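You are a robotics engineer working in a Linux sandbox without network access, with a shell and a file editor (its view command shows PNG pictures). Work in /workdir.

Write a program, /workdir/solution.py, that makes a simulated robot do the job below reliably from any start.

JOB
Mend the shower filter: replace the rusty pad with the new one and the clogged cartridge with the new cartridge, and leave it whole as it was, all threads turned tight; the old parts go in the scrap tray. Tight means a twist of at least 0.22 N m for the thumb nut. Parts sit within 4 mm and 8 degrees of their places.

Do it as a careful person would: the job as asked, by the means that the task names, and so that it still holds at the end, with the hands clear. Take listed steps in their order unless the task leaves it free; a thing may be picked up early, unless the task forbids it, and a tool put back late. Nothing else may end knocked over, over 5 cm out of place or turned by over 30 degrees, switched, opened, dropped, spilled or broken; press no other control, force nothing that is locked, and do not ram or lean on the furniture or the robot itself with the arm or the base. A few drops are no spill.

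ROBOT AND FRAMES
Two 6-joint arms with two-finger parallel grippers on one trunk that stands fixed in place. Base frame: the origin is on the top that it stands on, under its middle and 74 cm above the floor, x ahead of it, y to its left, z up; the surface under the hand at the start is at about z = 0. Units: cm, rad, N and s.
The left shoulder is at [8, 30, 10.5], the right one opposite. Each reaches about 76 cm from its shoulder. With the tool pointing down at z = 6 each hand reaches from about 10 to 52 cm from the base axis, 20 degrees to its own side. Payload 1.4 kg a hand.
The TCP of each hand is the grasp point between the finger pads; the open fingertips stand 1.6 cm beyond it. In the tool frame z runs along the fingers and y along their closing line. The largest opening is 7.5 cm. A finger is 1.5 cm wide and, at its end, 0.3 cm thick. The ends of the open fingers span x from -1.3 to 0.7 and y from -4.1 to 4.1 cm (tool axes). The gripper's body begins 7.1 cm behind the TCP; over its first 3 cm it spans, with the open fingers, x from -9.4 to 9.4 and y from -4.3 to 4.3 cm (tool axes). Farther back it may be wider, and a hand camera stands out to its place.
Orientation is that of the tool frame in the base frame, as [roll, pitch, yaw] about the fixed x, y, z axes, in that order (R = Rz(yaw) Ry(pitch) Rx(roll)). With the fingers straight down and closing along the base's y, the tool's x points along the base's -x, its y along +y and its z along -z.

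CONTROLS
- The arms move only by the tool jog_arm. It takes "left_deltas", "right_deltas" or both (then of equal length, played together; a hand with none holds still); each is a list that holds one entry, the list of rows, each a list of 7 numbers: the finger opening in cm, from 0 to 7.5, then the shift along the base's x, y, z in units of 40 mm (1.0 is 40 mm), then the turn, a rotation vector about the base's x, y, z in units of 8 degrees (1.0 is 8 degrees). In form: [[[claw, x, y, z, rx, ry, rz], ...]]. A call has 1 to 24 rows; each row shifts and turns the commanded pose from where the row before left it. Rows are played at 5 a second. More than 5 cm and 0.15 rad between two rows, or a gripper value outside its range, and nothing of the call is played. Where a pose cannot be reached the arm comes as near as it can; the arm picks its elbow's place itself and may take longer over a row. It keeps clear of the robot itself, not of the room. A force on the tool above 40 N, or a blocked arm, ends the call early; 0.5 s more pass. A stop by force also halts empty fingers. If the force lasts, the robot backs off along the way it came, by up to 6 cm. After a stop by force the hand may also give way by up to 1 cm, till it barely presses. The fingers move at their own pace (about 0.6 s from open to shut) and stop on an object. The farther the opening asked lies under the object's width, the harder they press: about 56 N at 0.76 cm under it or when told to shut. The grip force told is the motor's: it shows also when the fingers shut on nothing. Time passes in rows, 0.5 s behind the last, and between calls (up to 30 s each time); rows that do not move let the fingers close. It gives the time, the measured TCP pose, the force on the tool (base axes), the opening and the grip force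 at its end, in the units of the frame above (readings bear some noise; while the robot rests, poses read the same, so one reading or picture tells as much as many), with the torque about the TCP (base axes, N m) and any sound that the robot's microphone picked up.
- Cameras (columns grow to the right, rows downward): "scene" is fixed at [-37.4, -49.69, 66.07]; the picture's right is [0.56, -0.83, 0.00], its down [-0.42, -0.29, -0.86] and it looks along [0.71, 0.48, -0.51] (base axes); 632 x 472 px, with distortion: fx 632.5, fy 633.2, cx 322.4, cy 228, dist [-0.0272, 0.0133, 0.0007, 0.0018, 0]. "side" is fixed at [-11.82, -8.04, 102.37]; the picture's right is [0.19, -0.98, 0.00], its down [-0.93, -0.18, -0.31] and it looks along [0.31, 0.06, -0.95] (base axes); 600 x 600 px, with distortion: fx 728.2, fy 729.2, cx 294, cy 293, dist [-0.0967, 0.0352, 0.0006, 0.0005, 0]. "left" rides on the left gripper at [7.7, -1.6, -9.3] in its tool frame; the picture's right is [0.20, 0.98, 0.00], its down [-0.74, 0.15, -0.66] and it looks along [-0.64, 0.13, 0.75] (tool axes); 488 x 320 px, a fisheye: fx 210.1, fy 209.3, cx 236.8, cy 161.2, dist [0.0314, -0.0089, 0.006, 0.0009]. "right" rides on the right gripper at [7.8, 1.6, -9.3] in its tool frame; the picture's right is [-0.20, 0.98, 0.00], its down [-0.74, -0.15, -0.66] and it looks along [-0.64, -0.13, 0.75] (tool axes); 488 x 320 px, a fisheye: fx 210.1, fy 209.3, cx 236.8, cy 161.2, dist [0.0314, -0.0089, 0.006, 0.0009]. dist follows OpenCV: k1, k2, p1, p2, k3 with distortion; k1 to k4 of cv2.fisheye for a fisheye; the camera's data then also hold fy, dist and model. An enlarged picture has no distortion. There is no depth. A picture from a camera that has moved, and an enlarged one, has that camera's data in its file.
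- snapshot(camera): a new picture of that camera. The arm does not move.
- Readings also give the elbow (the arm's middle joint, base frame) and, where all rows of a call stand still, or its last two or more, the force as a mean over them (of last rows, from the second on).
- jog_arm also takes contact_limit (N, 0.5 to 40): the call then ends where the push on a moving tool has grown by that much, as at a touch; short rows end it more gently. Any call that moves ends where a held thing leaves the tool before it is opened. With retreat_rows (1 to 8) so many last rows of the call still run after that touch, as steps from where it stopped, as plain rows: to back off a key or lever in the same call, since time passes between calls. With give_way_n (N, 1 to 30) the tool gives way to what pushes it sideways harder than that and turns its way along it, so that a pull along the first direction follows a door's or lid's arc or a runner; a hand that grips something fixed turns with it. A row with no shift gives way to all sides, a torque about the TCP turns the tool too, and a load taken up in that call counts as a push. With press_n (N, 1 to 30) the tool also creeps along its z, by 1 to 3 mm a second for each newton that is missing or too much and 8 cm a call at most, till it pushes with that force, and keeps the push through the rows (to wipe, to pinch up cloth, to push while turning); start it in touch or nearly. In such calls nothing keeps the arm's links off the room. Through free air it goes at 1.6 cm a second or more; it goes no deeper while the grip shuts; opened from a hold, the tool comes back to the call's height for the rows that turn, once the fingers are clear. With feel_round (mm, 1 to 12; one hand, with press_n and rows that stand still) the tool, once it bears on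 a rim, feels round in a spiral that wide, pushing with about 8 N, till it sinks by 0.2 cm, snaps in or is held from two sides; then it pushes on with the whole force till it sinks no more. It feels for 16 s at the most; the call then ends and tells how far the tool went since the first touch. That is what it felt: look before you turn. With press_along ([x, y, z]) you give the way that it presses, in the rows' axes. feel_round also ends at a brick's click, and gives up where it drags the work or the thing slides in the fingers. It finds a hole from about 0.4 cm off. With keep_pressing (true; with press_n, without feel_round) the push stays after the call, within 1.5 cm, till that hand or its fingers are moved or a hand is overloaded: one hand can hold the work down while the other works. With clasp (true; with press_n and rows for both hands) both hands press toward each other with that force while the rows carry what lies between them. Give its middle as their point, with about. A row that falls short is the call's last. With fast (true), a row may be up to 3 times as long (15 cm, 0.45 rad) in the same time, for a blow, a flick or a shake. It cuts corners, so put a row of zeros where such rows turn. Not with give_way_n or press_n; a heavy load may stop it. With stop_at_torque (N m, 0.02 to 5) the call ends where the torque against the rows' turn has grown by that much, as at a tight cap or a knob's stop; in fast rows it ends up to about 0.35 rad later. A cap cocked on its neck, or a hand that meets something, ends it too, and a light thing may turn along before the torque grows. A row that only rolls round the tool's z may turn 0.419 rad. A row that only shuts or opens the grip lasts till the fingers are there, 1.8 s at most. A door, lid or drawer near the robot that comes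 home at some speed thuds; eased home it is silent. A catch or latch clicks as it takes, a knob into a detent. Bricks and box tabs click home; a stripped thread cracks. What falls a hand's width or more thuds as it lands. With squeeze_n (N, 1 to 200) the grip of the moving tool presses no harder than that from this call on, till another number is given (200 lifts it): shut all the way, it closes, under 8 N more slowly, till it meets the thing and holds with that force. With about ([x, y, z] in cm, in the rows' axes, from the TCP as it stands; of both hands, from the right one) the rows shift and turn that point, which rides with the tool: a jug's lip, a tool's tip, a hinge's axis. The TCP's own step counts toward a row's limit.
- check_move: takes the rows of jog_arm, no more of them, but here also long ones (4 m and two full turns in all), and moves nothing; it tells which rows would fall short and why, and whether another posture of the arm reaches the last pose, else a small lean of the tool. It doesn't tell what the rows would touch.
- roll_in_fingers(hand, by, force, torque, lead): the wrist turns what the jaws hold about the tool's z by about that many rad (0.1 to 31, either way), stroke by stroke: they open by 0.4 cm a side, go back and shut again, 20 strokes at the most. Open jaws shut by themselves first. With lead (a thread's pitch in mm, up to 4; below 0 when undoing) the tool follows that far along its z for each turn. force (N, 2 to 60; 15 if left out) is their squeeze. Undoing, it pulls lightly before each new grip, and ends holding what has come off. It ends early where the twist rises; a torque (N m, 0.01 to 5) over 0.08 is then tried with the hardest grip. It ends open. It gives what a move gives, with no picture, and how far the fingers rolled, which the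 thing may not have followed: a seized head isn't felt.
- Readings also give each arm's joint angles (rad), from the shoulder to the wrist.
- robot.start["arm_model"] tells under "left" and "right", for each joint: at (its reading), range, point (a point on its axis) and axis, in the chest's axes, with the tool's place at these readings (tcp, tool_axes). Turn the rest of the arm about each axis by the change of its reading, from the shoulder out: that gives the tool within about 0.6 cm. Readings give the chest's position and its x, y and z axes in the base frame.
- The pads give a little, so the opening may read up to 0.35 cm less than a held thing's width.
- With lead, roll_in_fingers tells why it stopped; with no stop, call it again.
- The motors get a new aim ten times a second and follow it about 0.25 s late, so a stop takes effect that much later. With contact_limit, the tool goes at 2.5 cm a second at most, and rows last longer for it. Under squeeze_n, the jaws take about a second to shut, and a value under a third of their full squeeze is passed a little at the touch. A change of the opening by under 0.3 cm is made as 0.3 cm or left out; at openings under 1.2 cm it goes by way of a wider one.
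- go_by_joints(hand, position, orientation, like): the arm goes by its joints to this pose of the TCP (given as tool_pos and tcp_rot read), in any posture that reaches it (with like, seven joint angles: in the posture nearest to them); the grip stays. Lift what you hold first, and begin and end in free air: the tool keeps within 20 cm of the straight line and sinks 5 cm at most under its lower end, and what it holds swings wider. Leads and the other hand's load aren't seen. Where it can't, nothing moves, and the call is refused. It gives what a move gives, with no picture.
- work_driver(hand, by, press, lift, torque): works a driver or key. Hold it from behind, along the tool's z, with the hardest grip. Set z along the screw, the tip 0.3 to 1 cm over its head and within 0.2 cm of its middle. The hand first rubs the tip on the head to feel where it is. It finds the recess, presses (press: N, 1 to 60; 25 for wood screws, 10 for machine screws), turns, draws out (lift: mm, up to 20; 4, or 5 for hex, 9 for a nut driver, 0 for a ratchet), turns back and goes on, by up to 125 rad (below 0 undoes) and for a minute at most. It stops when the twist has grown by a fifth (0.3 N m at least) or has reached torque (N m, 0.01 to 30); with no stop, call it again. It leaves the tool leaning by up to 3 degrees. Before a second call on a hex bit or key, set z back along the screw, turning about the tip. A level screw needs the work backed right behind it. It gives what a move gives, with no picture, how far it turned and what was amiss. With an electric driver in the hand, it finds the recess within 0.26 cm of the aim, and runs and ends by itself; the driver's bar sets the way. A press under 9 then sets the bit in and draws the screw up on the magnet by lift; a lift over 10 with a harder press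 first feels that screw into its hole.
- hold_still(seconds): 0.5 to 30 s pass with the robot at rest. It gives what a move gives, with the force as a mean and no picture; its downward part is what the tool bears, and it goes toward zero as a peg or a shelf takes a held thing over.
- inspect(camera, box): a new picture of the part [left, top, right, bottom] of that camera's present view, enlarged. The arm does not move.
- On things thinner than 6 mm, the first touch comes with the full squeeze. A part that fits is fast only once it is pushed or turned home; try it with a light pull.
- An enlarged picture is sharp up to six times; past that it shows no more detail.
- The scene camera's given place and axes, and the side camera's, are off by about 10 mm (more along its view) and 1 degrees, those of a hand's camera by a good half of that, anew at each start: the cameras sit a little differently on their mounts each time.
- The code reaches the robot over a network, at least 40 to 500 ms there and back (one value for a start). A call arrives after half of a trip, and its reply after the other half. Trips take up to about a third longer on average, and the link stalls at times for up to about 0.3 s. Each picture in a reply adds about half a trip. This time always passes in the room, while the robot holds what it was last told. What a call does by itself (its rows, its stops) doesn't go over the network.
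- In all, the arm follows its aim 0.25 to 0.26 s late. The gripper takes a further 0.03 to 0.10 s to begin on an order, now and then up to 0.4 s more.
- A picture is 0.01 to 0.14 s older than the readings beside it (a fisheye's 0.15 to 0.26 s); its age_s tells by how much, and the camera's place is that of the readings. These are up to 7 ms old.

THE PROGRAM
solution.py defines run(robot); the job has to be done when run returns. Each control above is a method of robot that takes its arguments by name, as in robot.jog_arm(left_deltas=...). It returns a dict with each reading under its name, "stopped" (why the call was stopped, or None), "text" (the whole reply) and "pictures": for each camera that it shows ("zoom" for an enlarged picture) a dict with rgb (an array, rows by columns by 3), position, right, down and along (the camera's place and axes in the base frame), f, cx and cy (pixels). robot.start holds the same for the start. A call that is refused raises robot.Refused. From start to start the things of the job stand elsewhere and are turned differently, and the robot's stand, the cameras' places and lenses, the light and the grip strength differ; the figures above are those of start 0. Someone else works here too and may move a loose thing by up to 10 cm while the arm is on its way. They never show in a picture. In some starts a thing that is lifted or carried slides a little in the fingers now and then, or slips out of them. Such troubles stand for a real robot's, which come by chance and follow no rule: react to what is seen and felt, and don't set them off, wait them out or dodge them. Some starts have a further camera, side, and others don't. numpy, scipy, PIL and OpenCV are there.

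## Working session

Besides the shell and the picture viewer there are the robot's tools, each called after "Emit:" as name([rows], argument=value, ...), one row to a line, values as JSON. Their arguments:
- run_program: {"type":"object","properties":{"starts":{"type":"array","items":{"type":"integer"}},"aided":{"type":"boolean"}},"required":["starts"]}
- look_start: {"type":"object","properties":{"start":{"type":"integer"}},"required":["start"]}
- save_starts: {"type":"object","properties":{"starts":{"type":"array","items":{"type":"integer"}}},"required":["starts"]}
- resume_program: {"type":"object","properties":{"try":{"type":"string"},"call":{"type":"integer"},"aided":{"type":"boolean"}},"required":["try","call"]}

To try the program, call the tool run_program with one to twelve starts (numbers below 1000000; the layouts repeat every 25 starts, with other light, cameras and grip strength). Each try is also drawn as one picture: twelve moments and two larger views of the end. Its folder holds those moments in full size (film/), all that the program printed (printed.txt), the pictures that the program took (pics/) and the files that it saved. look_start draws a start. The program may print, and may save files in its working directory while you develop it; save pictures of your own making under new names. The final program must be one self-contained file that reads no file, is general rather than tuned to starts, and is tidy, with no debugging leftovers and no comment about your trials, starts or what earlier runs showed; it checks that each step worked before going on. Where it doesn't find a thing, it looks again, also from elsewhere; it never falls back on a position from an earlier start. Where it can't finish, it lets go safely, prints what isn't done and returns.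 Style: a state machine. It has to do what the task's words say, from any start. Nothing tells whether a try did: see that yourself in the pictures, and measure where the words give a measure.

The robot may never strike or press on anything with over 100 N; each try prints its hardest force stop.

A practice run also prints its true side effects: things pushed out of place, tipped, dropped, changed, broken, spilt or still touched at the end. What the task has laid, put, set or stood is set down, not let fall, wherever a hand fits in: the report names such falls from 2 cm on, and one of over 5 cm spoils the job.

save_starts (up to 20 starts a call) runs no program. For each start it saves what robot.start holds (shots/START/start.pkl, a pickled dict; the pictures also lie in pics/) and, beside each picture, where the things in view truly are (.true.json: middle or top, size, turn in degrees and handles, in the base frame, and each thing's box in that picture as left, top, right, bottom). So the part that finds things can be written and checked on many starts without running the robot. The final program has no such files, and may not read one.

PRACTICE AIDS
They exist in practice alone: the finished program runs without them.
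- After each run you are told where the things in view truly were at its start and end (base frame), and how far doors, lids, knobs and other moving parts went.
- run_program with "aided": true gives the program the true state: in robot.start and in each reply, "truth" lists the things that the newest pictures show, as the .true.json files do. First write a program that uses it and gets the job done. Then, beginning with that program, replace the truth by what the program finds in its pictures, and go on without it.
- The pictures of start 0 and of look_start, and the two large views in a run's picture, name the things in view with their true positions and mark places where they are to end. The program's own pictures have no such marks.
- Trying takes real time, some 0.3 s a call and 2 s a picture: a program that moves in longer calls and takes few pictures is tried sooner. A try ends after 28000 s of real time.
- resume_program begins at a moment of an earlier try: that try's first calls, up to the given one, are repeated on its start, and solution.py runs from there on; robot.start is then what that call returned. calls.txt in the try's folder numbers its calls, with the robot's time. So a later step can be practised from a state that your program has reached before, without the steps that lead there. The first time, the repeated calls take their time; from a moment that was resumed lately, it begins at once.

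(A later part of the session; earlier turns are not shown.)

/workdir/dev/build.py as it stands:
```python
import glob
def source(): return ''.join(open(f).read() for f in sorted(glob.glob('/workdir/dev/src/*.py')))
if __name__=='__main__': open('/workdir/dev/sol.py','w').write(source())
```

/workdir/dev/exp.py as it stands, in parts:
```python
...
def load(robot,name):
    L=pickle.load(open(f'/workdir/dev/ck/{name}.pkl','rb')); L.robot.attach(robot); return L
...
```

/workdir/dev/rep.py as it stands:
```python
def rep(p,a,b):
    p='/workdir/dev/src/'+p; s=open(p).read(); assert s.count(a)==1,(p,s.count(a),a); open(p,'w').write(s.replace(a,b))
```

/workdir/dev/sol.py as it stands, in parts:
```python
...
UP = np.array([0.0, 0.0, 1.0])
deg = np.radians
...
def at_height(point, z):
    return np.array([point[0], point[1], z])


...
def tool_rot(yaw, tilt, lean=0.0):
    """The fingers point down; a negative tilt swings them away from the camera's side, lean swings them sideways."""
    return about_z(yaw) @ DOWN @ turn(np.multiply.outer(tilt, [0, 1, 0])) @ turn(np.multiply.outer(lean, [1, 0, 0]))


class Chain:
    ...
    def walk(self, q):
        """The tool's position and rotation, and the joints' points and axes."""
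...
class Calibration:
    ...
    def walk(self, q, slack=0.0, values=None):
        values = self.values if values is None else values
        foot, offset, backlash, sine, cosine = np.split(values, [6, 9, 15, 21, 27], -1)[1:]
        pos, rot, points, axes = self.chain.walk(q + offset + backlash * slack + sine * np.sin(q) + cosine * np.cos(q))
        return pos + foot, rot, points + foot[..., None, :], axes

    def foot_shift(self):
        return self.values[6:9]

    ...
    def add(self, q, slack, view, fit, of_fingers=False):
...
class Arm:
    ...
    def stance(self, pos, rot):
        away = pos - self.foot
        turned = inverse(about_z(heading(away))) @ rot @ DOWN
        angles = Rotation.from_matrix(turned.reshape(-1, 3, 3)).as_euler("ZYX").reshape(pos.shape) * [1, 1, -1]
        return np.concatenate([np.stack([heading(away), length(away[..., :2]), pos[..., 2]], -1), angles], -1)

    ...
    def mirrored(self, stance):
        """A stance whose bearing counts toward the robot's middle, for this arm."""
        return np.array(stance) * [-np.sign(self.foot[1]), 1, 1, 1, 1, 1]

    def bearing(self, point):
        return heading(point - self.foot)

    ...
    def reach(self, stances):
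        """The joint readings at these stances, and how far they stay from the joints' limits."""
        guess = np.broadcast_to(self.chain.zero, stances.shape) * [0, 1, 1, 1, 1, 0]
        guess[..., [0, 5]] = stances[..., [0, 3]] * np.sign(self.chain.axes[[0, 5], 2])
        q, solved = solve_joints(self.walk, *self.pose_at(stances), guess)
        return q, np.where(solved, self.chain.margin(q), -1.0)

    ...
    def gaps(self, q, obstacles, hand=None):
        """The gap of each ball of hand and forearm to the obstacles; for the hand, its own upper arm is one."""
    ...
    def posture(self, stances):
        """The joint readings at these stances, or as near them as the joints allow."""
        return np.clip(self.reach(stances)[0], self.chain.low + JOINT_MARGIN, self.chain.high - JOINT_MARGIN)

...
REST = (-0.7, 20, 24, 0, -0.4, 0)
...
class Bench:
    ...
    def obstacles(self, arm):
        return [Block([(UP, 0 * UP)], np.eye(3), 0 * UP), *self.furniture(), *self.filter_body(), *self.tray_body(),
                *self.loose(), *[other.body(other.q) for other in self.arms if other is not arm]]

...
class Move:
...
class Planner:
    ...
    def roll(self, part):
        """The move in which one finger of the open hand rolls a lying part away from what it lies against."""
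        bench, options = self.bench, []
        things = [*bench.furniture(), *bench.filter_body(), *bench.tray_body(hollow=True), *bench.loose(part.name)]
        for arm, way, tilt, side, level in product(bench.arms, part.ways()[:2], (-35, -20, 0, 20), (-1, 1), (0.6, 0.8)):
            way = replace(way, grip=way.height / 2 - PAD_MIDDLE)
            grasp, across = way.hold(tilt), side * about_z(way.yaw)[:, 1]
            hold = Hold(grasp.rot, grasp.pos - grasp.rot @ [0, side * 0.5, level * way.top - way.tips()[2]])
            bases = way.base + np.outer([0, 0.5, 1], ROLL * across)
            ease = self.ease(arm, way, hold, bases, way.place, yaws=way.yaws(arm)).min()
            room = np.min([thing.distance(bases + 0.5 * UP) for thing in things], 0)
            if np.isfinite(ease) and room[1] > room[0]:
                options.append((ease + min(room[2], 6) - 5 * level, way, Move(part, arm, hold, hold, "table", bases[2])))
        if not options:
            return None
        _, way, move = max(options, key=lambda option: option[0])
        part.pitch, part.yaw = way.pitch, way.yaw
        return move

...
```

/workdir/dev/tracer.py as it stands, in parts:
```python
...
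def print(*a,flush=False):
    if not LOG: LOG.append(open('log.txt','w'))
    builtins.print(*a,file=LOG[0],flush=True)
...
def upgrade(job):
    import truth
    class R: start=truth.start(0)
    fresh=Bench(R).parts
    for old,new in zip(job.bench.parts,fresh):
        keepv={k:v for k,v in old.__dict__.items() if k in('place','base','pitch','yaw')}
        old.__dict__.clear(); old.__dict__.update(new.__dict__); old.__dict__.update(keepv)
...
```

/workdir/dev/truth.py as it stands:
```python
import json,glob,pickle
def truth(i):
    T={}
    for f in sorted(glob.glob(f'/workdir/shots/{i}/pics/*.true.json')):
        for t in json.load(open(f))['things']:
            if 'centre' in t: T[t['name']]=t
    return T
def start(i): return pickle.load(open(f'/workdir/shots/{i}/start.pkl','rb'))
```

```bash
cd /workdir/dev && cat src/80_job.py
```

```text
# ---------------------------------------------------------------- the job

TIGHT = 0.45                # N m beyond the joints' friction, with a good margin over what is asked
TIGHT_ENOUGH = 0.33         # where the fingers slip on the nut before that
MOST_SETBACKS, MOST_STEPS = 25, 500
AIMS = np.vstack([np.zeros(3), np.zeros(3), circle(0.2, 0, 5)[0], circle(0.38, 0, 8)[0]])


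class Job:
    """The state machine. Each state is a method that does one step, checks it and returns the next state."""

    def __init__(self, robot):
        self.robot, self.bench = robot, Bench(robot)
        self.planner = Planner(self.bench)
        self.nut, ring, self.bell, disc, old_cartridge, old_pad, new_pad, new_cartridge = self.bench.parts
        self.scrap = [old_cartridge, old_pad]
        self.wanted = [new_pad, new_cartridge, disc, self.bell, ring, self.nut]
        self.stage, self.move, self.tight, self.setbacks, self.steps = self.calibrate, None, False, 0, 0

    def attempt(self, state):
        try:
            return state()
        except (Trouble, self.robot.Refused, ValueError) as trouble:
            print(f"{state.__name__}: {trouble}")
            self.setbacks += 1
            return self.recover

    def step(self, state):
        self.steps += 1
        return self.give_up() if self.setbacks > MOST_SETBACKS or self.steps > MOST_STEPS else self.attempt(state)

    # ---- getting to know the bench

    def calibrate(self):
        bench = self.bench
        for arm in bench.arms:
            for stance in (REST, *LOOKOUTS[:3]):
                bench.go(arm, stance)
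                if bench.sight_fingers(arm):
                    break
            else:
                raise Trouble(f"the {arm.side} camera does not make out its fingers")
        bench.find_filter()
        for arm in bench.arms:
            bench.make_way(arm)
            bench.sight_all_round(arm, 3, careful=True)
        bench.fix_site()
        self.stage = self.survey
        return self.survey

    def survey(self):
        self.bench.survey()
        self.stage = self.refine
        return self.refine

    def refine(self):
        """Calibrates the arms in the postures in which they will work at the rod."""
        bench = self.bench
        bench.survey()
        for arm in bench.arms:
            bench.make_way(arm)
            bench.sight_all_round(arm, 4)
            for stance in self.planner.working_stances(arm):
                arm.travel_to(stance)
                bench.sight_filter(arm)
        bench.search_tray()
        self.planner.keep_room_for(self.bell)
        self.stage = self.choose
        return self.choose

    # ---- what comes next

    def next_step(self):
        """The part that is to be moved next and its goal, as they follow from where the parts are."""
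        stack = self.bench.stack()
        for part in self.bench.parts:
            if part in self.scrap and part.place == "table":
                return part, "tray"
            if part not in self.scrap and (part.pitch or part.hangs or part.place == "tray"):
                return part, "table"
        if stack != self.wanted[:len(stack)]:
            return stack[-1], "tray" if stack[-1] in self.scrap else "table"
        if len(stack) < len(self.wanted):
            return self.wanted[len(stack)], "rod"
        return (None, None) if self.tight else (self.nut, "table")

    def choose(self):
        self.move = None
        if self.bench.missing():
            return self.find
        part, goal = self.next_step()
        if part is None:
            return self.finish
        if not part.pitch:
            self.move = self.planner.move(part, goal)
        if self.move is None and part.place != "rod":
            self.move = self.planner.stand_up(part)
        if self.move is not None:
            return self.take
        self.move = self.planner.roll(part) if part.lying else None
        if self.move is not None:
            return self.roll
        part.place = "rod" if part.place == "rod" else "unknown"
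        raise Trouble(f"neither hand gets the {part.name} to the {goal}")

    def find(self):
        for part in self.bench.parts:
            if part.place == "unknown" and part.base is not None:
                self.bench.search(part)
        self.bench.survey()
        return self.choose

    def review(self):
        """Sees all loose parts anew, since whatever went wrong may have moved them."""
        self.move, loose = None, [part for part in self.bench.parts if part.place == "table"]
        self.find()
        for part in loose:
            self.bench.search_near(part)
        return self.choose

    # ---- taking a part

    def approach(self):
        """Brings the open hand down round the part."""
        part, arm, hover = self.move.part, self.move.arm, self.move.part.hover(self.move.part.place)
        yaw = self.planner.best_yaw(arm, part, self.move.hold, part.base, part.place, part.yaws(arm))
        part.yaw = arm.bearing(part.base) + yaw
        self.bench.make_way(arm)
        arm.grip(part.opening)
        arm.travel(*self.over_part(hover))
        if part.place == "rod":
            arm.settle(*self.over_part(hover), 0.25, 2)
        elif not self.aim(hover, 2.5):
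            part.place = "unknown"
            raise Trouble(f"the {part.name} is not where it was")
        arm.lower(*self.over_part(0.25))

    def roll(self):
        part, arm, way = self.move.part, self.move.arm, self.move.target - self.move.part.base
        self.approach()
        arm.settle(*self.over_part(0), 0.14, 2)
        arm.shift(way, step=0.3, rest=4)
        arm.shift(-0.7 * unit(way), step=0.3)
        self.release("unknown")
        return self.review

    def take(self):
        part = self.move.part
        self.approach()
        if part.place != "rod":
            self.aim(0.25, 0.7)
        elif part is self.nut:
            return self.unscrew
        self.close(self.over_part(0), part.squeeze)
        return self.lift

    def over_part(self, rise):
        """The tool's pose so far above its grip on the part."""
        part, arm = self.move.part, self.move.arm
        return self.move.hold.tool(arm, part.base + rise * UP, part.yaw - arm.bearing(part.base))

    def aim(self, rise, span):
        """Sees the part anew and brings the hand over it; tells whether it showed within span of its place."""
        part, arm = self.move.part, self.move.arm
        fit = look_at(arm, part, part.base, span)
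        if fit is None or length(fit.pos - part.base) > span + 0.2:
            return False
        part.put(fit)
        arm.line(*self.over_part(rise), rest=0)
        return True

    def close(self, pose, squeeze):
        """Shuts the fingers on the part at this pose of the tool."""
        part, arm = self.move.part, self.move.arm
        arm.settle(*pose, 0.14, 3)
        arm.grip(0, squeeze)
        if not -(1.3 if part.soft else 0.45) < arm.width - 2 * part.radius < 0.3:
            part.place = "unknown"
            raise Trouble(f"the fingers shut to {arm.width:.1f} cm, and not on the {part.name}")

    def bear(self, hold):
        self.move.hold, arm = hold, self.move.arm
        arm.load, arm.load_width = self.move.part.balls(hold), arm.width

    def lift(self):
        move, part, arm = self.move, self.move.part, self.move.arm
        pos, rot = arm.pose()
        unscrewed = part is self.nut and part.place == "rod"
        self.bear(move.hold if unscrewed else Hold(move.hold.rot, rot.T @ (part.base - pos) * [1, 0, 1]))
        clear = part.base[2] + max(part.hover(part.place), 7 if move.landing else 0)
        may_catch, part.place = part.place == "rod" and part.slip > OVER_TIP, "hand"
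        self.raise_to(clear, pos, rot)
        if may_catch and self.measure():
            self.raise_to(clear, pos, rot)
        if move.landing:
            part.pitch = move.landing[0]
            self.bear(move.landing[1])
        return self.thread if move.goal == "rod" else self.set_down

    def raise_to(self, height, pos, rot):
        """Takes the hand straight up from this pose, a stretch at a time, till the part's base is at the height."""
        arm = self.move.arm
        for _ in range(8):
            short = height - self.held_base()[2]
            if short < 0.3:
                return
            arm.reach_for(at_height(pos, arm.pose()[0][2] + min(4.0, short + 0.2)), rot, step=1.5)
        raise Trouble(f"the {self.move.part.name} does not come free")

    def held_base(self):
        pos, rot = self.move.arm.pose()
        return pos + rot @ self.move.hold.pos

    def tool_for(self, base):
        """The tool's pose at which the held part rests on base."""
        return self.move.hold.tool(self.move.arm, base, self.move.yaw)

    def measure(self):
        """Sees how the part sits in the fingers; tells whether the picture showed it."""
        hold = None if self.move.landing else look_in_fingers(self.move.arm, self.move.part, self.move.hold)
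        if hold is not None:
            self.bear(hold)
        return hold is not None

    def withdraw(self):
        """Takes the hand, full or empty, straight up till it is clear of the place where it worked."""
        part, base = self.move.part, self.held_base()
        at_rod = length(base - self.bench.on_rod(base[2])) < 2
        clear = part.seat + part.hover("rod") if at_rod else part.hover("tray" if self.bench.in_tray(base) else "table")
        for _ in range(3):
            if self.held_base()[2] < clear - 0.1:
                self.move.arm.rise(clear + 0.4 - self.held_base()[2], step=2.0)

    # ---- setting it down

    def set_down(self):
        move, part, arm = self.move, self.move.part, self.move.arm
        if not move.landing:
            move.yaw = self.planner.best_yaw(arm, part, move.hold, move.target, move.goal)
        self.hover_over_target()
        if move.goal == "tray":
            shift = self.bench.tray_shift(arm)
            if length(shift) > 1.2:
                self.planner.redirect(move, "tray")
                return self.set_down
            move.target = move.target + shift
            self.hover_over_target()
        above = 1.4 if self.measure() and not move.wary else 1.4 + part.slip
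        arm.lower(*self.tool_for(move.target + above * UP))
        arm.settle(*self.tool_for(move.target + above * UP), 0.2, 2)
        if not arm.touch_down(above + max(1.6, part.tips()[2])):
            raise Trouble(f"the {part.name} finds nothing to stand on")
        self.release(move.goal)
        fit = None if move.landing and not part.lying else look_at(arm, part, part.base, 1.0)
        if fit is None:
            part.place = "unknown"
        else:
            part.put(fit)
        return self.choose

    def hover_over_target(self):
        move = self.move
        self.bench.make_way(move.arm)
        move.arm.travel(*self.tool_for(move.target + move.part.hover(move.goal) * UP))

    def release(self, place):
        part, arm = self.move.part, self.move.arm
        part.base, part.yaw, part.place = self.held_base(), heading(arm.pose()[1] @ self.move.hold.rot[:, 0]), place
        arm.grip(part.opening)
        self.withdraw()

    def lay_aside(self):
        """Sends the held part to the table, where it will be taken anew."""
        self.withdraw()
        if self.measure():
            self.withdraw()
        self.planner.redirect(self.move, "table")
        self.move.wary = True
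        return self.set_down

    # ---- putting it on the rod

    def thread(self):
        move, part, arm, expected = self.move, self.move.part, self.move.arm, self.move.hold
        move.yaw = self.planner.best_yaw(arm, part, move.hold, self.bench.on_rod(part.seat), "rod")
        for pose in self.planner.beside_rod(move):
            arm.travel(*pose)
            if self.measure():
                break
        else:
            raise Trouble(f"the {part.name} does not show in the fingers")
        self.check_hold()
        if length(move.hold.pos - expected.pos) > 0.9:
            return self.thread
        arm.reach_for(*self.tool_for(self.bench.on_rod(TIP + OVER_TIP)))
        for gate in part.gates:
            self.pass_gate(gate)
        return self.screw if part is self.nut else self.seat

    def check_hold(self):
        part, grasp, hold = self.move.part, self.move.grasp, self.move.hold
        slid = grasp.rot.T @ (hold.pos + part.grip * (hold.rot - grasp.rot)[:, 2] - grasp.pos)
        if lean_of(grasp.rot.T @ hold.rot) > deg(12) or abs(slid[0]) > 1.0 or slid[2] > part.grip + 0.8:
            raise Trouble(f"the {part.name} has slid too far in the fingers")

    def pass_gate(self, gate):
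        """Gets the part's base past a height at which it may catch, aiming ever farther round the rod's axis."""
        part, arm = self.move.part, self.move.arm
        for aim in AIMS:
            for rise in (0.9, 0.65, 0.4):
                arm.reach_for(*self.tool_for(self.bench.on_rod(gate + rise) + aim), step=1.5, rest=2)
            for _ in range(3):
                miss = at_height(self.bench.on_rod(0) + aim - self.held_base(), 0)
                if length(miss) > 0.07:
                    arm.shift(miss, rest=2)
            arm.rise(gate - 1.0 - self.held_base()[2], step=0.4, rest=2)
            if part is not self.bell:
                self.measure()
            if self.on_thread() if part is self.nut else self.held_base()[2] < gate - 0.5:
                return
            arm.rise(1.8)
            if part is not self.bell:
                self.measure()
                self.check_hold()
        raise Trouble(f"the {part.name} does not go on the rod")

    def on_thread(self):
        """Tries the nut from side to side; on the rod's end it does not follow."""
        arm, places = self.move.arm, []
        if self.held_base()[2] > TIP + 0.05:
            return False
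        arm.rise(0.3, rest=0)
        side = unit(at_height(arm.pose()[1][:, 1], 0))
        for way in (0.7, -1.4, 0.7):
            arm.shift(way * side, rest=2)
            places.append(self.held_base() @ side)
        return np.ptp(places) < 0.7

    def seat(self):
        part, arm = self.move.part, self.move.arm
        if self.held_base()[2] > part.seat + 1.2:
            arm.lower(*self.tool_for(self.bench.on_rod(part.seat + 1.0)))
        for _ in range(3):
            arm.touch_down(self.held_base()[2] - part.seat + 0.6)
            if self.held_base()[2] < part.seat + 0.6:
                break
        if self.held_base()[2] > part.seat + min(0.7 + part.slip, 1.8):
            raise Trouble(f"the {part.name} does not reach its seat")
        self.release("rod")
        if not self.bench.find_on_rod(arm, part):
            part.place = "unknown"
        return self.choose

    # ---- the nut

    def grip_nut(self, yaw, squeeze):
        arm = self.move.arm
        arm.grip(2 * self.nut.radius + 1.2)
        arm.swing(self.nut.base, yaw, rest=0)
        self.close(self.move.hold.tool(arm, self.nut.base, yaw), squeeze)

    def turn_nut(self, yaw, **options):
        """Turns the nut till the hand is at this yaw, and reckons how high it then stands on its thread."""
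        arm, nut = self.move.arm, self.nut
        before = arm.yaw_at(nut.base)
        stopped = arm.swing(nut.base, yaw, rest=2, **options)
        height = nut.base[2] + PITCH * (arm.yaw_at(nut.base) - before) / deg(360)
        nut.base = self.bench.on_rod(np.clip(height, nut.seat, nut.seat + NUT_TRAVEL))
        return stopped

    def unscrew(self):
        """Turns the nut back stroke by stroke, pulling lightly in the later ones, until it comes along."""
        arm, nut = self.move.arm, self.nut
        stroke, self.tight = self.planner.stroke(arm, nut, self.move.hold), False
        for count in range(int(deg(9 * 360) / stroke.span)):
            self.grip_nut(stroke.low, HARDEST if count < 2 else nut.squeeze)
            before, pull = arm.pose()[0][2], 0.6 * (nut.base[2] > nut.seat + NUT_TRAVEL / 2)
            self.turn_nut(stroke.high, rise=pull)
            if pull and arm.pose()[0][2] - before > 0.35:
                arm.swing(nut.base, stroke.entry, rise=0.8)
                return self.lift
            if pull:
                arm.rise(-0.55, rest=0)
        raise Trouble("the thumb nut does not come off")

    def screw(self):
        """Runs the nut down stroke by stroke, and tightens it wherever the twist rises."""
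        arm, nut = self.move.arm, self.nut
        stroke = self.planner.stroke(arm, nut, self.move.hold)
        nut.base = self.bench.on_rod(nut.seat + NUT_TRAVEL)
        self.turn_nut(stroke.low, rise=-0.2)
        nut.place, self.move.hold = "rod", self.move.grasp
        idle, enough = [arm.torque[2]], TIGHT
        for count in range(int(deg(10 * 360) / stroke.span)):
            self.grip_nut(stroke.high, nut.squeeze)
            if count < 3:
                arm.rise(-0.15, rest=0)
            if not self.turn_nut(stroke.low, stop_at_torque=0.2) and arm.torque[2] < np.median(idle) + 0.2:
                idle.append(arm.torque[2])
                continue
            twist = self.tighten(stroke, np.median(idle))
            if twist > enough:
                return self.leave_nut
            enough = TIGHT_ENOUGH if twist > 0.2 else enough
        raise Trouble("the thumb nut does not get tight")

    def tighten(self, stroke, idle):
        """Turns on in small steps with the hardest grip; returns the highest twist that lasted through two."""
        arm, axis, twists = self.move.arm, self.nut.base, [0.0, 0.0]
        self.grip_nut(stroke.high, HARDEST)
        while arm.yaw_at(axis) > stroke.low and len(twists) < 25 and min(twists[-2:]) < TIGHT:
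            self.turn_nut(arm.yaw_at(axis) - deg(3))
            twists.append(arm.torque[2] - idle)
            if len(twists) > 7 and max(twists) < 0.12:
                break
        self.turn_nut(arm.yaw_at(axis) + deg(3))
        return np.minimum(twists[1:], twists[:-1]).max()

    def leave_nut(self):
        """Lets go, and makes sure that the nut got tight on its seat and not on the way there."""
        arm, nut = self.move.arm, self.nut
        reckoned = nut.base[2]
        arm.grip(nut.opening)
        arm.swing(nut.base, self.planner.stroke(arm, nut, self.move.hold).entry)
        self.withdraw()
        if not self.bench.find_on_rod(arm, nut):
            self.bench.search(nut)
        if max(reckoned, nut.base[2]) > nut.seat + 0.45:
            raise Trouble("the thumb nut is tight before it is down")
        self.tight = True
        return self.choose

    # ---- setbacks, and the end

    def recover(self):
        """Frees the hand, and goes on from what is then known."""
        if self.move is None:
            return self.stage
        part, arm = self.move.part, self.move.arm
        if len(arm.load):
            return self.lay_aside
        if part.place == "hand":
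            part.base, part.place = self.held_base(), "unknown"
        arm.grip(part.opening)
        self.withdraw()
        return self.review

    def finish(self):
        for arm in self.bench.arms:
            self.bench.go(arm, REST)
        print("The filter is mended.")
        return None

    def let_go(self):
        """Sinks the held part onto whatever is under it, and opens the hand."""
        self.move.arm.touch_down(self.held_base()[2] + 1.5)
        self.release("unknown")

    def give_up(self):
        """Puts down what is held, clears the hands as far as that works, and tells what is left to do."""
        state = self.recover
        for _ in range(6):
            if state not in (self.stage, self.review):
                state = self.attempt(state)
        for arm in self.bench.arms:
            if len(arm.load):
                self.attempt(self.let_go)
            self.attempt(lambda: self.bench.go(arm, REST))
        left = [f"the {part.name} is not in the scrap tray" for part in self.scrap if part.place != "tray"]
        left += [f"the {part.name} is not on the rod" for part in self.wanted if part.place != "rod"]
        print("Not done: " + "; ".join(left + ["the thumb nut is not tightened"] * (not self.tight)) + ".")
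        return None


def run(robot):
    job = Job(robot)
    state = job.calibrate
    while state is not None:
        state = job.step(state)
```

```bash
cd /workdir/dev && sed -n '/^def plate/,$p' e1.py; cat ../solution.py; time python3 f1.py "range(25)" "[0]"
```

```text
def plate(J,P):
    B=J.bench; arm,other=B.arms; B.make_way(arm); foot=other.foot+at_height(other.calibration.foot_shift(),0); both('foot',foot)
    arm.grip(0)
    for k,(x,y) in enumerate(((0,15),(0,9.5),(0,8.3),(0,7),(2.8,8.3),(4.6,8.3))):
        p=foot+[x,y,0]; rot=tool_rot(arm.bearing(p),deg(33)); tip=rot@[-.1,0,1.6]
        (arm.travel if k==0 else arm.line)(p+7*UP-tip,rot); arm.settle(p+6*UP-tip,rot,.15,2)
        t=False
        start=arm.pose()[0][2]
        for s in np.arange(.4,8,.4):
            arm.line(at_height(p-tip,start-s),rot,rest=0)
            if arm.pose()[0][2]-(start-s)>.55 or length((arm.pose()[0]-p+tip)[:2])>.6: t=True; break
        both((x,y),t,'tip',arm.pose()[0]+tip-foot,'F',arm.force); arm.line(p+7*UP-tip,rot)
import sys; sys.path.insert(0,'/workdir/dev')
import e1
def run(robot): e1.go(robot,'/workdir/runs/039_start209/ck_0256_take.pkl',e1.plate)
17 0 [18.5 10. ] 13 npad:r31(-120/-0.3,-120/3.4)
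real	3m30.244s
user	3m25.538s
sys	0m3.097s
```

```bash
cd /workdir/dev && cat tracer.py | head -120; cat g12.py
```

```text
"""dev wrapper: logs looks and states, keeps views, pickles the job at each state"""
from harness import *
import harness, sol, time
from sol import *
np.set_printoptions(precision=2,suppress=True,linewidth=220)
P=None; JOB=None; MAXSET=8
import builtins
LOG=[]
def print(*a,flush=False):
    if not LOG: LOG.append(open('log.txt','w'))
    builtins.print(*a,file=LOG[0],flush=True)
def both(*a): print(*a); builtins.print(*a)
sol.print=lambda *a: both('!!',P.n,*a)
def T(n):
    t=P.truth.get(n) if P else None
    return t
def tinfo(n,base=None,h=0):
    t=T(n)
    if t is None: return ''
    c=np.array(t['centre'],float)
    return ' | true %s tilt %s'%(c,t['tilt'])+('' if base is None else ' err %s'%(base+h/2*UP-c))
_fit=sol.fit_edges; FITS=[]
def fit_edges(view,model,*a,**k):
    f=_fit(view,model,*a,**k); FITS.append((view,model,f)); return f
sol.fit_edges=fit_edges
def bestfit():
    return max(FITS,key=lambda x:x[2].score) if FITS else None
def store(tag,**k):
    b=bestfit()
    if b is None: return '-'
    v,m,f=b; keep(v,tag,rot=f.rot,pos=f.pos,n=P.n,truth={a:dict(t) for a,t in P.truth.items()},**k)
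    return 'v%d %.2f/%d'%(len(harness.VIEWS)-1,f.score,f.count)
_fp=sol.fit_part
def fit_part(view,part,base,span):
    FITS.clear(); r=_fp(view,part,base,span); a=ARM[0]
    s=store('at '+part.name,name=part.name,base=np.array(base),span=span,pose=a.pose(),width=a.width,pitch=part.pitch,yaw=part.yaw)
    print('   look',a.side[0],part.name,'p%d'%part.pitch if part.pitch else '',s,'NONE' if r.score<GOOD_FIT else 'at %s moved %s'%(r.pos,r.pos-base)+(' yaw %.0f'%np.degrees(heading(r.rot[:,0])) if part.lying else '')+(' LEAN %.0f'%np.degrees(lean_of(r.rot)) if lean_of(r.rot)>.07 else ''),tinfo(part.name,r.pos,part.top)); return r
sol.fit_part=fit_part
ARM=[None]; _zoom=Arm.zoom
def zoom(arm,*a): ARM[0]=arm; return _zoom(arm,*a)
Arm.zoom=zoom
_note=Arm.note
def note(arm,reply):
    _note(arm,reply); arm.force=np.array(reply.get(arm.side+'_mean force',reply[arm.side+'_force']))
Arm.note=note
def upgrade(job):
    import truth
    class R: start=truth.start(0)
    fresh=Bench(R).parts
    for old,new in zip(job.bench.parts,fresh):
        keepv={k:v for k,v in old.__dict__.items() if k in('place','base','pitch','yaw')}
        old.__dict__.clear(); old.__dict__.update(new.__dict__); old.__dict__.update(keepv)
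_lif=sol.look_in_fingers
def look_in_fingers(arm,part,hold):
    FITS.clear(); r=_lif(arm,part,hold); pos,rot=arm.pose(); s=store('in '+part.name,name=part.name,hold=(hold.rot,hold.pos),pose=(pos,rot),width=arm.width)
    h=r or hold; c=pos+rot@(h.pos+part.top/2*h.rot[:,2])
    print('   hand',arm.side[0],part.name,s,'NONE' if r is None else 'shift %s turn %s'%(hold.rot.T@(r.pos-hold.pos),np.degrees(turn_of(hold.rot.T@r.rot))[:2]),'w',arm.width,tinfo(part.name,c)); return r
sol.look_in_fingers=look_in_fingers
def wrapm(cls,name,after):
    f=getattr(cls,name)
    def g(self,*a,**k):
        FITS.clear(); r=f(self,*a,**k); after(self,r,*a,**k); return r
    g.__name__=name; setattr(cls,name,g)
def st(arm):
    s=arm.stance(*arm.pose()); return '(%.0f,%.0f,%.0f,%.0f,%.0f)'%(np.degrees(s[0]),s[1],s[2],np.degrees(s[3]),np.degrees(s[4]))
def _sf(b,r,arm,site=None):
    x=bestfit(); s=store('filter')
    print('   sight',arm.side[0],st(arm),s,r,'tip off mm',None if b.site is None else (x[2].pos+16*x[2].rot[:,2]-b.on_rod(16))*10,np.round(x[2].shares,2))
wrapm(Bench,'sight_filter',_sf)
wrapm(Bench,'sight_fingers',lambda b,r,arm: print('   fingers',arm.side[0],store('fingers'),r))
_fs=sol.find_square
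def find_square(view,model,*a):
    FITS.clear(); r=_fs(view,model,*a)
    if FITS: print('   square',model.__name__,store(model.__name__),None if r is None else table_pose(r),[(round(float(f.score),2),f.count) for v,m,f in FITS],tinfo('leaflet' if 'leaf' in model.__name__ else 'scrap tray'))
    return r
sol.find_square=find_square
wrapm(Arm,'touch_down',lambda arm,r,d: print('   touch',r,'base',JOB.held_base(),'F',arm.force,'w',arm.width))
_snap=Arm.snapshot
def snapshot(arm):
    v=_snap(arm); keep(v,'snap',n=P.n,truth={a:dict(t) for a,t in P.truth.items()},pose=arm.pose(),width=arm.width); print('   snap',arm.side[0],st(arm),'v%d'%(len(harness.VIEWS)-1)); return v
Arm.snapshot=snapshot
_jog=Arm.jog; SAID=set()
def jog(arm,rows,**k):
    r=_jog(arm,rows,**k)
    if r: print('   STOP',arm.side[0],P.n,r,st(arm))
    t=P.last['text']
    for l in t.split('\n'):
        if not l.startswith(('t:','left','right','chest')) and l not in SAID: SAID.add(l); print('   TEXT',P.n,l[:200])
    return r
Arm.jog=jog
_swing=Arm.swing; SW=[]
def swing(arm,axis,yaw,rise=0.0,**k):
    z=arm.pose()[0][2]; y=arm.yaw_at(axis); r=_swing(arm,axis,yaw,rise,**k)
    if arm.claw==0: SW.append('%.0f/%.2f/%.2f'%(np.degrees(arm.yaw_at(axis)-y),arm.pose()[0][2]-z,arm.torque[2])+('!' if r else ''))
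    return r
Arm.swing=swing
_rise=Arm.rise
def rise(arm,h,**k):
    p=arm.pose()[0]; r=_rise(arm,h,**k)
    if len(arm.load) and h<-.7: print('   sink %.2f'%h,'did',arm.pose()[0]-p,'base-rod',JOB.held_base()-JOB.bench.on_rod(0),'F',arm.force)
    return r
Arm.rise=rise
wrapm(Job,'on_thread',lambda j,r: print('   on_thread',r,'base',j.held_base()-j.bench.on_rod(0)))
wrapm(Job,'tighten',lambda j,r,*a: print('   tighten %.2f'%r,'idle %.2f'%a[1],'w',j.move.arm.width,'nut z %.2f'%j.nut.base[2]))
wrapm(Bench,'tray_shift',lambda b,r,*a: print('   tray_shift',r))
_lr=sol.looks_rusty
def looks_rusty(view,part):
    r=_lr(view,part); print('   rusty',part.name,r); return r
sol.looks_rusty=looks_rusty
_lower=Arm.lower
def lower(arm,pos,rot):
    r=_lower(arm,pos,rot)
    if len(arm.load): print('   lowered, off',arm.pose()[0]-pos,'F',arm.force,'w',arm.width)
    return r
Arm.lower=lower
_shift=Arm.shift
def shift(arm,way,**k):
    p=arm.pose()[0]; r=_shift(arm,way,**k)
    if way[2]==0 and length(way)>.5: print('   shift',way,'did',arm.pose()[0]-p,'F',arm.force)
    return r
import tracer; from tracer import *
import builtins; print=builtins.print
import glob
for f in ['/workdir/runs/046_start229/ck_0883_set_down.pkl']+sorted(glob.glob('/workdir/runs/04[26]_*/ck_*_set_down.pkl')):
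    J,_=pickle.load(open(f,'rb')); m=J.move; a=m.arm
    if length(J.held_base()[:2]-J.bench.site[:2])>2 or m.part.height<1.9: continue
    m.yaw=J.planner.best_yaw(a,m.part,m.hold,m.target,m.goal); t=time.time()
    try: c=a.route(a.posture(a.stance(*J.tool_for(m.target+m.part.hover(m.goal)*UP))))
    except Trouble as e: print(f,e); continue
    q=np.vstack([np.linspace(x,y,200) for x,y in zip(c,c[1:])]); pos,rot=a.walk(q)[:2]
    disc=np.vstack([circle(r,0,24)[0] for r in np.linspace(0,m.part.radius,6)])@m.hold.rot.T+m.hold.pos
    d=Post(J.bench.site,.4,TIP).distance(disc@inverse(rot)+pos[:,None]).min(1)
    print('%s %.1f>%.1f n%d %.0fs;'%(m.part.name[-4:],d[0],d.min(),len(c),time.time()-t),end=' ')
```

```bash
cd /workdir/dev && cat > g13.py <<'E'
import tracer; from tracer import *
import builtins; print=builtins.print
J,_=pickle.load(open('/workdir/runs/039_start209/ck_0256_take.pkl','rb')); upgrade(J)
B=J.bench; arm,other=B.arms
other.q=other.posture(other.mirrored(REST)); arm.width=0
foot=other.foot+at_height(other.calibration.foot_shift(),0); print(foot, arm.foot)
for x,y in ((0,15),(0,9.5)):
    p=foot+[x,y,0]; rot=tool_rot(arm.bearing(p),deg(33)); tip=rot@[-.1,0,1.6]
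    s=arm.stance(p+7*UP-tip,rot); q=arm.posture(s); print(s,arm.reach(s))
    for o in B.obstacles(arm): print(type(o).__name__, round(arm.gaps(q,[o]).min(),1),end='; ')
    print()
E
python3 g13.py; sed -n 120,200p tracer.py; cat devsol.py
```

```text
[  6.18 -30.04   0.  ] [ 6.   30.03  0.  ]
[-1.57 45.86  8.4  -0.    0.58  0.  ] (array([ 1.58,  1.4 , -0.07,  2.21,  1.57,  0.03]), array(-1.))
Block -4.3; Post -3.4; Post 7.4; Post -4.0; Block 7.4; Block -4.0; Block 7.4; Block 7.4; Block 7.4; Post 7.4; Post 7.4; Post 7.4; Post 7.4; Post 7.4; Block 7.4; Post 7.4; Post 7.4; Post 7.4; Post 7.4; Post 7.4; Balls -6.9; 
[-1.57 51.36  8.4   0.    0.58  0.  ] (array([ 1.58,  1.39, -0.07,  2.15,  1.57,  0.02]), array(-1.))
Block -3.7; Post -3.3; Post 7.4; Post -4.0; Block 7.4; Block -4.3; Block 7.4; Block 7.4; Block 7.4; Post 7.4; Post 7.4; Post 7.4; Post 7.4; Post 7.4; Block 7.4; Post 7.4; Post 7.4; Post 7.4; Post 7.4; Post 7.4; Balls -6.9; 
    return r
Arm.shift=shift
def tl(h): return np.degrees(np.arctan2(-h.rot[2,0],-h.rot[2,2]))
sol.free_bell_model=None
def drive(robot,ck=None,stop=None,first=None):
    global P,JOB
    LOG.clear(); harness.VIEWS.clear(); SAID.clear()
    if ck:
        JOB,name=pickle.load(open(ck,'rb')); P=JOB.robot; P.attach(robot); upgrade(JOB); state=getattr(JOB,first or name)
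    else:
        P=Proxy(robot); JOB=Job(P); state=JOB.calibrate
    t0=time.time(); c0=time.process_time(); print('clock',time.strftime('%H:%M:%S'))
    try:
        while state is not None:
            m=JOB.move; name=state.__name__
            if name!='choose':
                print('[%d t%.0f real%.0f cpu%.0f] %s'%(P.n,P.last['t'],time.time()-t0,time.process_time()-c0,name),*([m.part.name,m.arm.side,'%s>%s'%(m.part.place,m.goal),m.target,'tilt %.0f'%tl(m.grasp),'' if not m.landing else 'pitch %d>%d tilt2 %.0f'%(m.part.pitch,m.landing[0],tl(m.landing[1]))] if name=='take' else []),flush=True)
            pickle.dump((JOB,name),open('ck_%04d_%s.pkl'%(P.n,name),'wb'))
            if stop and stop(JOB,name): break
            if JOB.setbacks>MAXSET: break
            state=JOB.step(state)
            if SW: print('   swings',' '.join(SW),tinfo('thumb nut')); SW.clear()
            if name in('calibrate',): print('   site',JOB.bench.site,tinfo('filter bell'))
        both('end: calls',P.n,'t',P.last['t'],'real %.0f cpu %.0f'%(time.time()-t0,time.process_time()-c0),'setbacks',JOB.setbacks)
    except Exception: both(traceback.format_exc())
    finally: dump(P)
# ---- practice only: drop parts on purpose in mid-carry
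DROP=dict(p=0,at=None,left=0,rng=None)
_lift=Job.lift
def lift(job):
    D=DROP; D['at']=None
    if D['p'] and D['left'] and not job.move.landing and D['rng'].random()<D['p']*(2 if job.move.part.height>5 else 1):
        D['at']=D['rng'].uniform(4,22)+(job.move.part.hover('rod') if job.move.part.place=='rod' else 0)*.8
    return _lift(job)
lift.__name__='lift'; Job.lift=lift
_jog2=Arm.jog
def jog2(arm,rows,**k):
    D=DROP
    if D['at'] is None or not len(arm.load): return _jog2(arm,rows,**k)
    rows=np.array(rows); way=np.cumsum(length(rows[:,:3]))
    if way[-1]<D['at']: D['at']-=way[-1]; return _jog2(arm,rows,**k)
    i=int(np.argmax(way>=D['at'])); D['at']=None; D['left']-=1; rows=np.vstack([rows[:i+3],np.zeros((6,6))])
    R=[[float(min(7.5,arm.width+1.2)) if i<=j<i+3 else 0.,*map(float,r[:3]/4),*map(float,r[3:]/deg(8))] for j,r in enumerate(rows)]
    for j in range(0,len(R),24): arm.note(arm.robot.jog_arm(**{arm.side+'_deltas':[R[j:j+24]]}))
    arm.load=NO_LOAD; both('DROPPED',JOB.move.part.name,'from',JOB.held_base().round()); raise Trouble('dropped')
Arm.jog=jog2
def dropping(robot,p=.25,n=3):
    global MAXSET; MAXSET=10
    DROP.update(p=p,left=n,at=None,rng=np.random.default_rng(int(robot.start['pictures']['left']['rgb'].sum())))
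    drive(robot,stop=lambda j,n: n=='screw')
import sys; sys.path.insert(0,'/workdir/dev')
import tracer
def run(robot): tracer.drive(robot)
```

```bash
cd /workdir/dev && python3 - <<'E'
from rep import rep
rep('70_plan.py','''                options.append((ease + min(room[2], 6) - 5 * level, way, Move(part, arm, hold, hold, "table", bases[2])))
''','''                move = Move(part, arm, hold, hold, "table", bases[2])
                options.append((ease + min(room[2], 6) - 5 * level, way, move))
''')
E
python3 build.py; awk 'length>120{print FILENAME":"FNR": "length}' sol.py
python3 - <<'E'
import ast,re
s=open('/workdir/dev/sol.py').read(); t=ast.parse(s)
names=set()
for n in ast.walk(t):
    if isinstance(n,(ast.FunctionDef,ast.ClassDef)): names.add(n.name)
    if isinstance(n,ast.Attribute) and isinstance(n.ctx,ast.Store): names.add(n.attr)
    if isinstance(n,ast.Name) and isinstance(n.ctx,ast.Store): names.add(n.id)
    if isinstance(n,ast.arg): names.add(n.arg)
    if isinstance(n,ast.alias): names.add(n.asname or n.name)
print([n for n in names if len(re.findall(r'\b'+re.escape(n)+r'\b',s))<2])
E
cp sol.py ../solution.py; cp sol.py sol_049.py; df -h /workdir | tail -1; du -sh /workdir/runs
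```

```text
['run']
/dev/vda        252G  9.3G   72G  12% /
7.7G	/workdir/runs
```

Emit:
run_program(starts=[300,301,302,303,304,305,306,307])

```text
start 300: the program ran to its end; ended at 1420 s after 695 calls; force stops 0; side effects: none; picture: runs/049_start300/film.png
truly, at the start (base frame, cm): new pad middle [16.3, -15.0, 1.0], turned -114.0 degrees; new cartridge middle [31.5, -27.7, 3.0], turned -142.0 degrees; spreader disc middle [23.5, -5.0, 12.6], turned -90.0 degrees; filter bell middle [23.5, -5.0, 9.1], turned -90.0 degrees; sealing ring middle [23.5, -5.0, 14.6], turned -90.0 degrees; thumb nut middle [23.5, -5.0, 16.0], turned -90.0 degrees; rusty pad middle [23.5, -5.0, 5.0], turned -90.0 degrees; clogged cartridge middle [23.5, -5.0, 9.0], turned -90.0 degrees; scrap tray top [26.6, 14.3, 0.4], turned -93.0 degrees; scrap tray middle [26.6, 14.3, 1.5], turned -93.0 degrees; leaflet middle [49.4, 1.1, 13.3], turned -93.0 degrees
truly, at the end (base frame, cm): new pad middle [23.4, -5.1, 5.0], turned 61.0 degrees; new cartridge middle [23.5, -5.1, 9.0], turned -76.0 degrees; spreader disc middle [23.4, -5.1, 12.6], turned -91.0 degrees; filter bell middle [23.4, -5.1, 9.1], turned -89.0 degrees; sealing ring middle [23.5, -4.9, 14.7], turned -90.0 degrees; thumb nut middle [23.5, -5.0, 16.0], turned -116.0 degrees; rusty pad middle [23.4, 14.6, 1.4], turned 170.0 degrees; clogged cartridge middle [29.8, 14.1, 3.4], turned -30.0 degrees; scrap tray top [26.6, 14.3, 0.4], turned -93.0 degrees; scrap tray middle [26.6, 14.3, 1.5], turned -93.0 degrees
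The filter is mended.

start 301: the program ran to its end; ended at 1367 s after 825 calls; force stops 0; side effects: none; picture: runs/049_start301/film.png
truly, at the start (base frame, cm): new pad middle [38.8, -12.2, 1.0], turned -55.0 degrees; new cartridge middle [35.5, -29.9, 3.0], turned 179.0 degrees; spreader disc middle [28.5, -15.0, 12.6], turned -90.0 degrees; filter bell middle [28.5, -15.0, 9.1], turned -90.0 degrees; sealing ring middle [28.5, -15.0, 14.6], turned -90.0 degrees; thumb nut middle [28.5, -15.0, 16.0], turned -90.0 degrees; rusty pad middle [28.5, -15.0, 5.0], turned -90.0 degrees; clogged cartridge middle [28.5, -15.0, 9.0], turned -90.0 degrees; scrap tray top [27.9, 14.4, 0.4], turned -75.0 degrees; scrap tray middle [27.9, 14.4, 1.5], turned -75.0 degrees; leaflet middle [58.5, -5.7, 13.3], turned -78.0 degrees
truly, at the end (base frame, cm): new pad middle [28.6, -15.0, 5.0], turned 175.0 degrees; new cartridge middle [28.5, -15.1, 9.0], turned -152.0 degrees; spreader disc middle [28.5, -15.0, 12.6], turned -91.0 degrees; filter bell middle [28.5, -15.1, 9.1], turned -88.0 degrees; sealing ring middle [28.5, -15.0, 14.7], turned -134.0 degrees; thumb nut middle [28.5, -15.0, 16.0], turned 65.0 degrees; rusty pad middle [27.2, 17.6, 1.4], turned 52.0 degrees; clogged cartridge middle [28.8, 10.8, 3.4], turned -23.0 degrees; scrap tray top [27.9, 14.4, 0.4], turned -75.0 degrees; scrap tray middle [27.9, 14.4, 1.5], turned -75.0 degrees
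thread: the right arm finds no free way
take: the sealing ring is not where it was
The filter is mended.

start 302: the program ran to its end; ended at 1410 s after 687 calls; force stops 0; side effects: none; picture: runs/049_start302/film.png
truly, at the start (base frame, cm): new pad middle [36.0, -1.6, 1.0], turned -17.0 degrees; new cartridge middle [23.3, -2.0, 3.0], turned 151.0 degrees; spreader disc middle [28.5, 10.0, 12.6], turned -90.0 degrees; filter bell middle [28.5, 10.0, 9.1], turned -90.0 degrees; sealing ring middle [28.5, 10.0, 14.6], turned -90.0 degrees; thumb nut middle [28.5, 10.0, 16.0], turned -90.0 degrees; rusty pad middle [28.5, 10.0, 5.0], turned -90.0 degrees; clogged cartridge middle [28.5, 10.0, 9.0], turned -90.0 degrees; scrap tray top [24.5, 36.6, 0.4], turned -63.0 degrees; scrap tray middle [24.5, 36.6, 1.5], turned -63.0 degrees; leaflet middle [60.2, 12.4, 13.3], turned -97.0 degrees
truly, at the end (base frame, cm): new pad middle [28.6, 10.0, 5.0], turned 117.0 degrees; new cartridge middle [28.6, 10.0, 9.0], turned -159.0 degrees; spreader disc middle [28.4, 10.0, 12.6], turned -88.0 degrees; filter bell middle [28.6, 9.9, 9.1], turned -72.0 degrees; sealing ring middle [28.5, 10.0, 14.7], turned -86.0 degrees; thumb nut middle [28.5, 10.0, 16.0], turned -51.0 degrees; rusty pad middle [22.5, 33.6, 1.4], turned 169.0 degrees; clogged cartridge middle [27.6, 38.1, 3.4], turned -27.0 degrees; scrap tray top [24.5, 36.6, 0.4], turned -63.0 degrees; scrap tray middle [24.5, 36.6, 1.5], turned -63.0 degrees
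take: something holds the right hand back
take: something holds the left hand back
The filter is mended.

start 303: the program ran to its end; ended at 1273 s after 763 calls; force stops 0; side effects: none; picture: runs/049_start303/film.png
truly, at the start (base frame, cm): new pad middle [12.2, -20.1, 1.0], turned -126.0 degrees; new cartridge middle [24.6, -20.0, 3.0], turned 17.0 degrees; spreader disc middle [23.5, -5.0, 12.6], turned -90.0 degrees; filter bell middle [23.5, -5.0, 9.1], turned -90.0 degrees; sealing ring middle [23.5, -5.0, 14.6], turned -90.0 degrees; thumb nut middle [23.5, -5.0, 16.0], turned -90.0 degrees; rusty pad middle [23.5, -5.0, 5.0], turned -90.0 degrees; clogged cartridge middle [23.5, -5.0, 9.0], turned -90.0 degrees; scrap tray top [23.4, 31.0, 0.4], turned -106.0 degrees; scrap tray middle [23.4, 31.0, 1.5], turned -106.0 degrees; leaflet middle [53.9, -15.6, 13.3], turned -71.0 degrees
truly, at the end (base frame, cm): new pad middle [23.6, -5.0, 5.0], turned 41.0 degrees; new cartridge middle [23.5, -4.9, 9.0], turned 0.0 degrees; spreader disc middle [23.5, -5.0, 12.6], turned -85.0 degrees; filter bell middle [23.5, -4.9, 9.1], turned -92.0 degrees; sealing ring middle [23.5, -5.0, 14.7], turned -45.0 degrees; thumb nut middle [23.5, -5.0, 16.0], turned -145.0 degrees; rusty pad middle [22.6, 28.0, 1.4], turned 59.0 degrees; clogged cartridge middle [24.8, 33.8, 3.4], turned 52.0 degrees; scrap tray top [23.4, 31.0, 0.4], turned -106.0 degrees; scrap tray middle [23.4, 31.0, 1.5], turned -106.0 degrees; leaflet middle [53.9, -15.6, 13.3], turned -71.0 degrees
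lift: the left hand has lost its load
The filter is mended.

start 304: the program ran to its end; ended at 1324 s after 669 calls; force stops 0; side effects: none; picture: runs/049_start304/film.png
truly, at the start (base frame, cm): new pad middle [28.2, -0.9, 1.0], turned -112.0 degrees; new cartridge middle [33.3, -19.7, 3.0], turned -127.0 degrees; spreader disc middle [28.5, 10.0, 12.6], turned -90.0 degrees; filter bell middle [28.5, 10.0, 9.1], turned -90.0 degrees; sealing ring middle [28.5, 10.0, 14.6], turned -90.0 degrees; thumb nut middle [28.5, 10.0, 16.0], turned -90.0 degrees; rusty pad middle [28.5, 10.0, 5.0], turned -90.0 degrees; clogged cartridge middle [28.5, 10.0, 9.0], turned -90.0 degrees; scrap tray top [31.2, 29.5, 0.4], turned -109.0 degrees; scrap tray middle [31.2, 29.5, 1.5], turned -109.0 degrees; leaflet middle [56.6, 4.7, 13.3], turned -90.0 degrees
truly, at the end (base frame, cm): new pad middle [28.6, 10.0, 5.0], turned -134.0 degrees; new cartridge middle [28.5, 9.9, 9.0], turned -87.0 degrees; spreader disc middle [28.5, 10.0, 12.6], turned -75.0 degrees; filter bell middle [28.5, 10.0, 9.1], turned -90.0 degrees; sealing ring middle [28.5, 9.9, 14.7], turned -94.0 degrees; thumb nut middle [28.5, 10.0, 16.0], turned -30.0 degrees; rusty pad middle [28.1, 30.8, 1.4], turned -84.0 degrees; clogged cartridge middle [34.1, 28.6, 3.4], turned -66.0 degrees; scrap tray top [31.2, 29.5, 0.4], turned -109.0 degrees; scrap tray middle [31.2, 29.5, 1.5], turned -109.0 degrees
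take: the sealing ring is not where it was
The filter is mended.

start 305: the program ran to its end; ended at 1114 s after 643 calls; force stops 0; side effects: none; picture: runs/049_start305/film.png
truly, at the start (base frame, cm): new pad middle [26.6, -38.6, 1.0], turned 78.0 degrees; new cartridge middle [40.0, -14.6, 3.0], turned 151.0 degrees; spreader disc middle [28.5, -15.0, 12.6], turned -90.0 degrees; filter bell middle [28.5, -15.0, 9.1], turned -90.0 degrees; sealing ring middle [28.5, -15.0, 14.6], turned -90.0 degrees; thumb nut middle [28.5, -15.0, 16.0], turned -90.0 degrees; rusty pad middle [28.5, -15.0, 5.0], turned -90.0 degrees; clogged cartridge middle [28.5, -15.0, 9.0], turned -90.0 degrees; scrap tray top [20.7, 12.9, 0.4], turned -123.0 degrees; leaflet middle [57.2, -14.8, 13.3], turned -94.0 degrees; scrap tray middle [20.7, 12.9, 1.5], turned -123.0 degrees
truly, at the end (base frame, cm): new pad middle [28.5, -15.0, 5.0], turned 42.0 degrees; new cartridge middle [28.4, -15.1, 9.0], turned 145.0 degrees; spreader disc middle [28.5, -15.1, 12.6], turned -91.0 degrees; filter bell middle [28.4, -15.1, 9.1], turned -90.0 degrees; sealing ring middle [28.4, -15.0, 14.7], turned -104.0 degrees; thumb nut middle [28.5, -15.0, 16.0], turned -49.0 degrees; rusty pad middle [24.0, 14.1, 1.4], turned -3.0 degrees; clogged cartridge middle [18.8, 10.0, 3.4], turned -72.0 degrees; scrap tray top [20.7, 12.9, 0.4], turned -123.0 degrees; scrap tray middle [20.7, 12.9, 1.5], turned -123.0 degrees
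The filter is mended.

start 306: the program ran to its end; ended at 1200 s after 661 calls; force stops 0; side effects: none; picture: runs/049_start306/film.png
truly, at the start (base frame, cm): new pad middle [33.2, -8.4, 1.0], turned -90.0 degrees; new cartridge middle [33.6, -33.7, 3.0], turned -109.0 degrees; spreader disc middle [23.5, -5.0, 12.6], turned -90.0 degrees; filter bell middle [23.5, -5.0, 9.1], turned -90.0 degrees; sealing ring middle [23.5, -5.0, 14.6], turned -90.0 degrees; thumb nut middle [23.5, -5.0, 16.0], turned -90.0 degrees; rusty pad middle [23.5, -5.0, 5.0], turned -90.0 degrees; clogged cartridge middle [23.5, -5.0, 9.0], turned -90.0 degrees; scrap tray top [26.1, 12.8, 0.4], turned -113.0 degrees; scrap tray middle [26.1, 12.8, 1.5], turned -113.0 degrees; leaflet middle [52.6, -3.9, 13.3], turned -98.0 degrees
truly, at the end (base frame, cm): new pad middle [23.6, -5.0, 5.0], turned 161.0 degrees; new cartridge middle [23.4, -5.0, 9.0], turned -46.0 degrees; spreader disc middle [23.5, -5.0, 12.6], turned -105.0 degrees; filter bell middle [23.6, -4.9, 9.1], turned -91.0 degrees; sealing ring middle [23.5, -5.0, 14.7], turned -89.0 degrees; thumb nut middle [23.5, -5.0, 16.0], turned -35.0 degrees; rusty pad middle [27.4, 15.5, 1.4], turned 30.0 degrees; clogged cartridge middle [24.7, 10.1, 3.4], turned -80.0 degrees; scrap tray top [26.1, 12.8, 0.4], turned -113.0 degrees; scrap tray middle [26.1, 12.8, 1.5], turned -113.0 degrees
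The filter is mended.

start 307: the program ran to its end; ended at 1282 s after 659 calls; force stops 0; side effects: none; picture: runs/049_start307/film.png
truly, at the start (base frame, cm): new pad middle [29.8, -38.5, 1.0], turned 122.0 degrees; new cartridge middle [31.5, -4.1, 3.0], turned -160.0 degrees; spreader disc middle [28.5, -15.0, 12.6], turned -90.0 degrees; filter bell middle [28.5, -15.0, 9.1], turned -90.0 degrees; sealing ring middle [28.5, -15.0, 14.6], turned -90.0 degrees; thumb nut middle [28.5, -15.0, 16.0], turned -90.0 degrees; rusty pad middle [28.5, -15.0, 5.0], turned -90.0 degrees; clogged cartridge middle [28.5, -15.0, 9.0], turned -90.0 degrees; scrap tray top [20.5, 12.6, 0.4], turned -63.0 degrees; leaflet middle [55.2, -14.8, 13.3], turned -87.0 degrees; scrap tray middle [20.5, 12.6, 1.5], turned -63.0 degrees
truly, at the end (base frame, cm): new pad middle [28.6, -15.0, 5.0], turned -6.0 degrees; new cartridge middle [28.6, -14.9, 9.0], turned -172.0 degrees; spreader disc middle [28.5, -14.9, 12.6], turned -90.0 degrees; filter bell middle [28.6, -15.0, 9.1], turned -87.0 degrees; sealing ring middle [28.5, -15.0, 14.7], turned -91.0 degrees; thumb nut middle [28.5, -15.0, 16.0], turned -46.0 degrees; rusty pad middle [19.3, 15.6, 1.4], turned -119.0 degrees; clogged cartridge middle [21.9, 9.8, 3.4], turned -10.0 degrees; scrap tray top [20.5, 12.6, 0.4], turned -63.0 degrees; scrap tray middle [20.5, 12.6, 1.5], turned -63.0 degrees
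The filter is mended.
```

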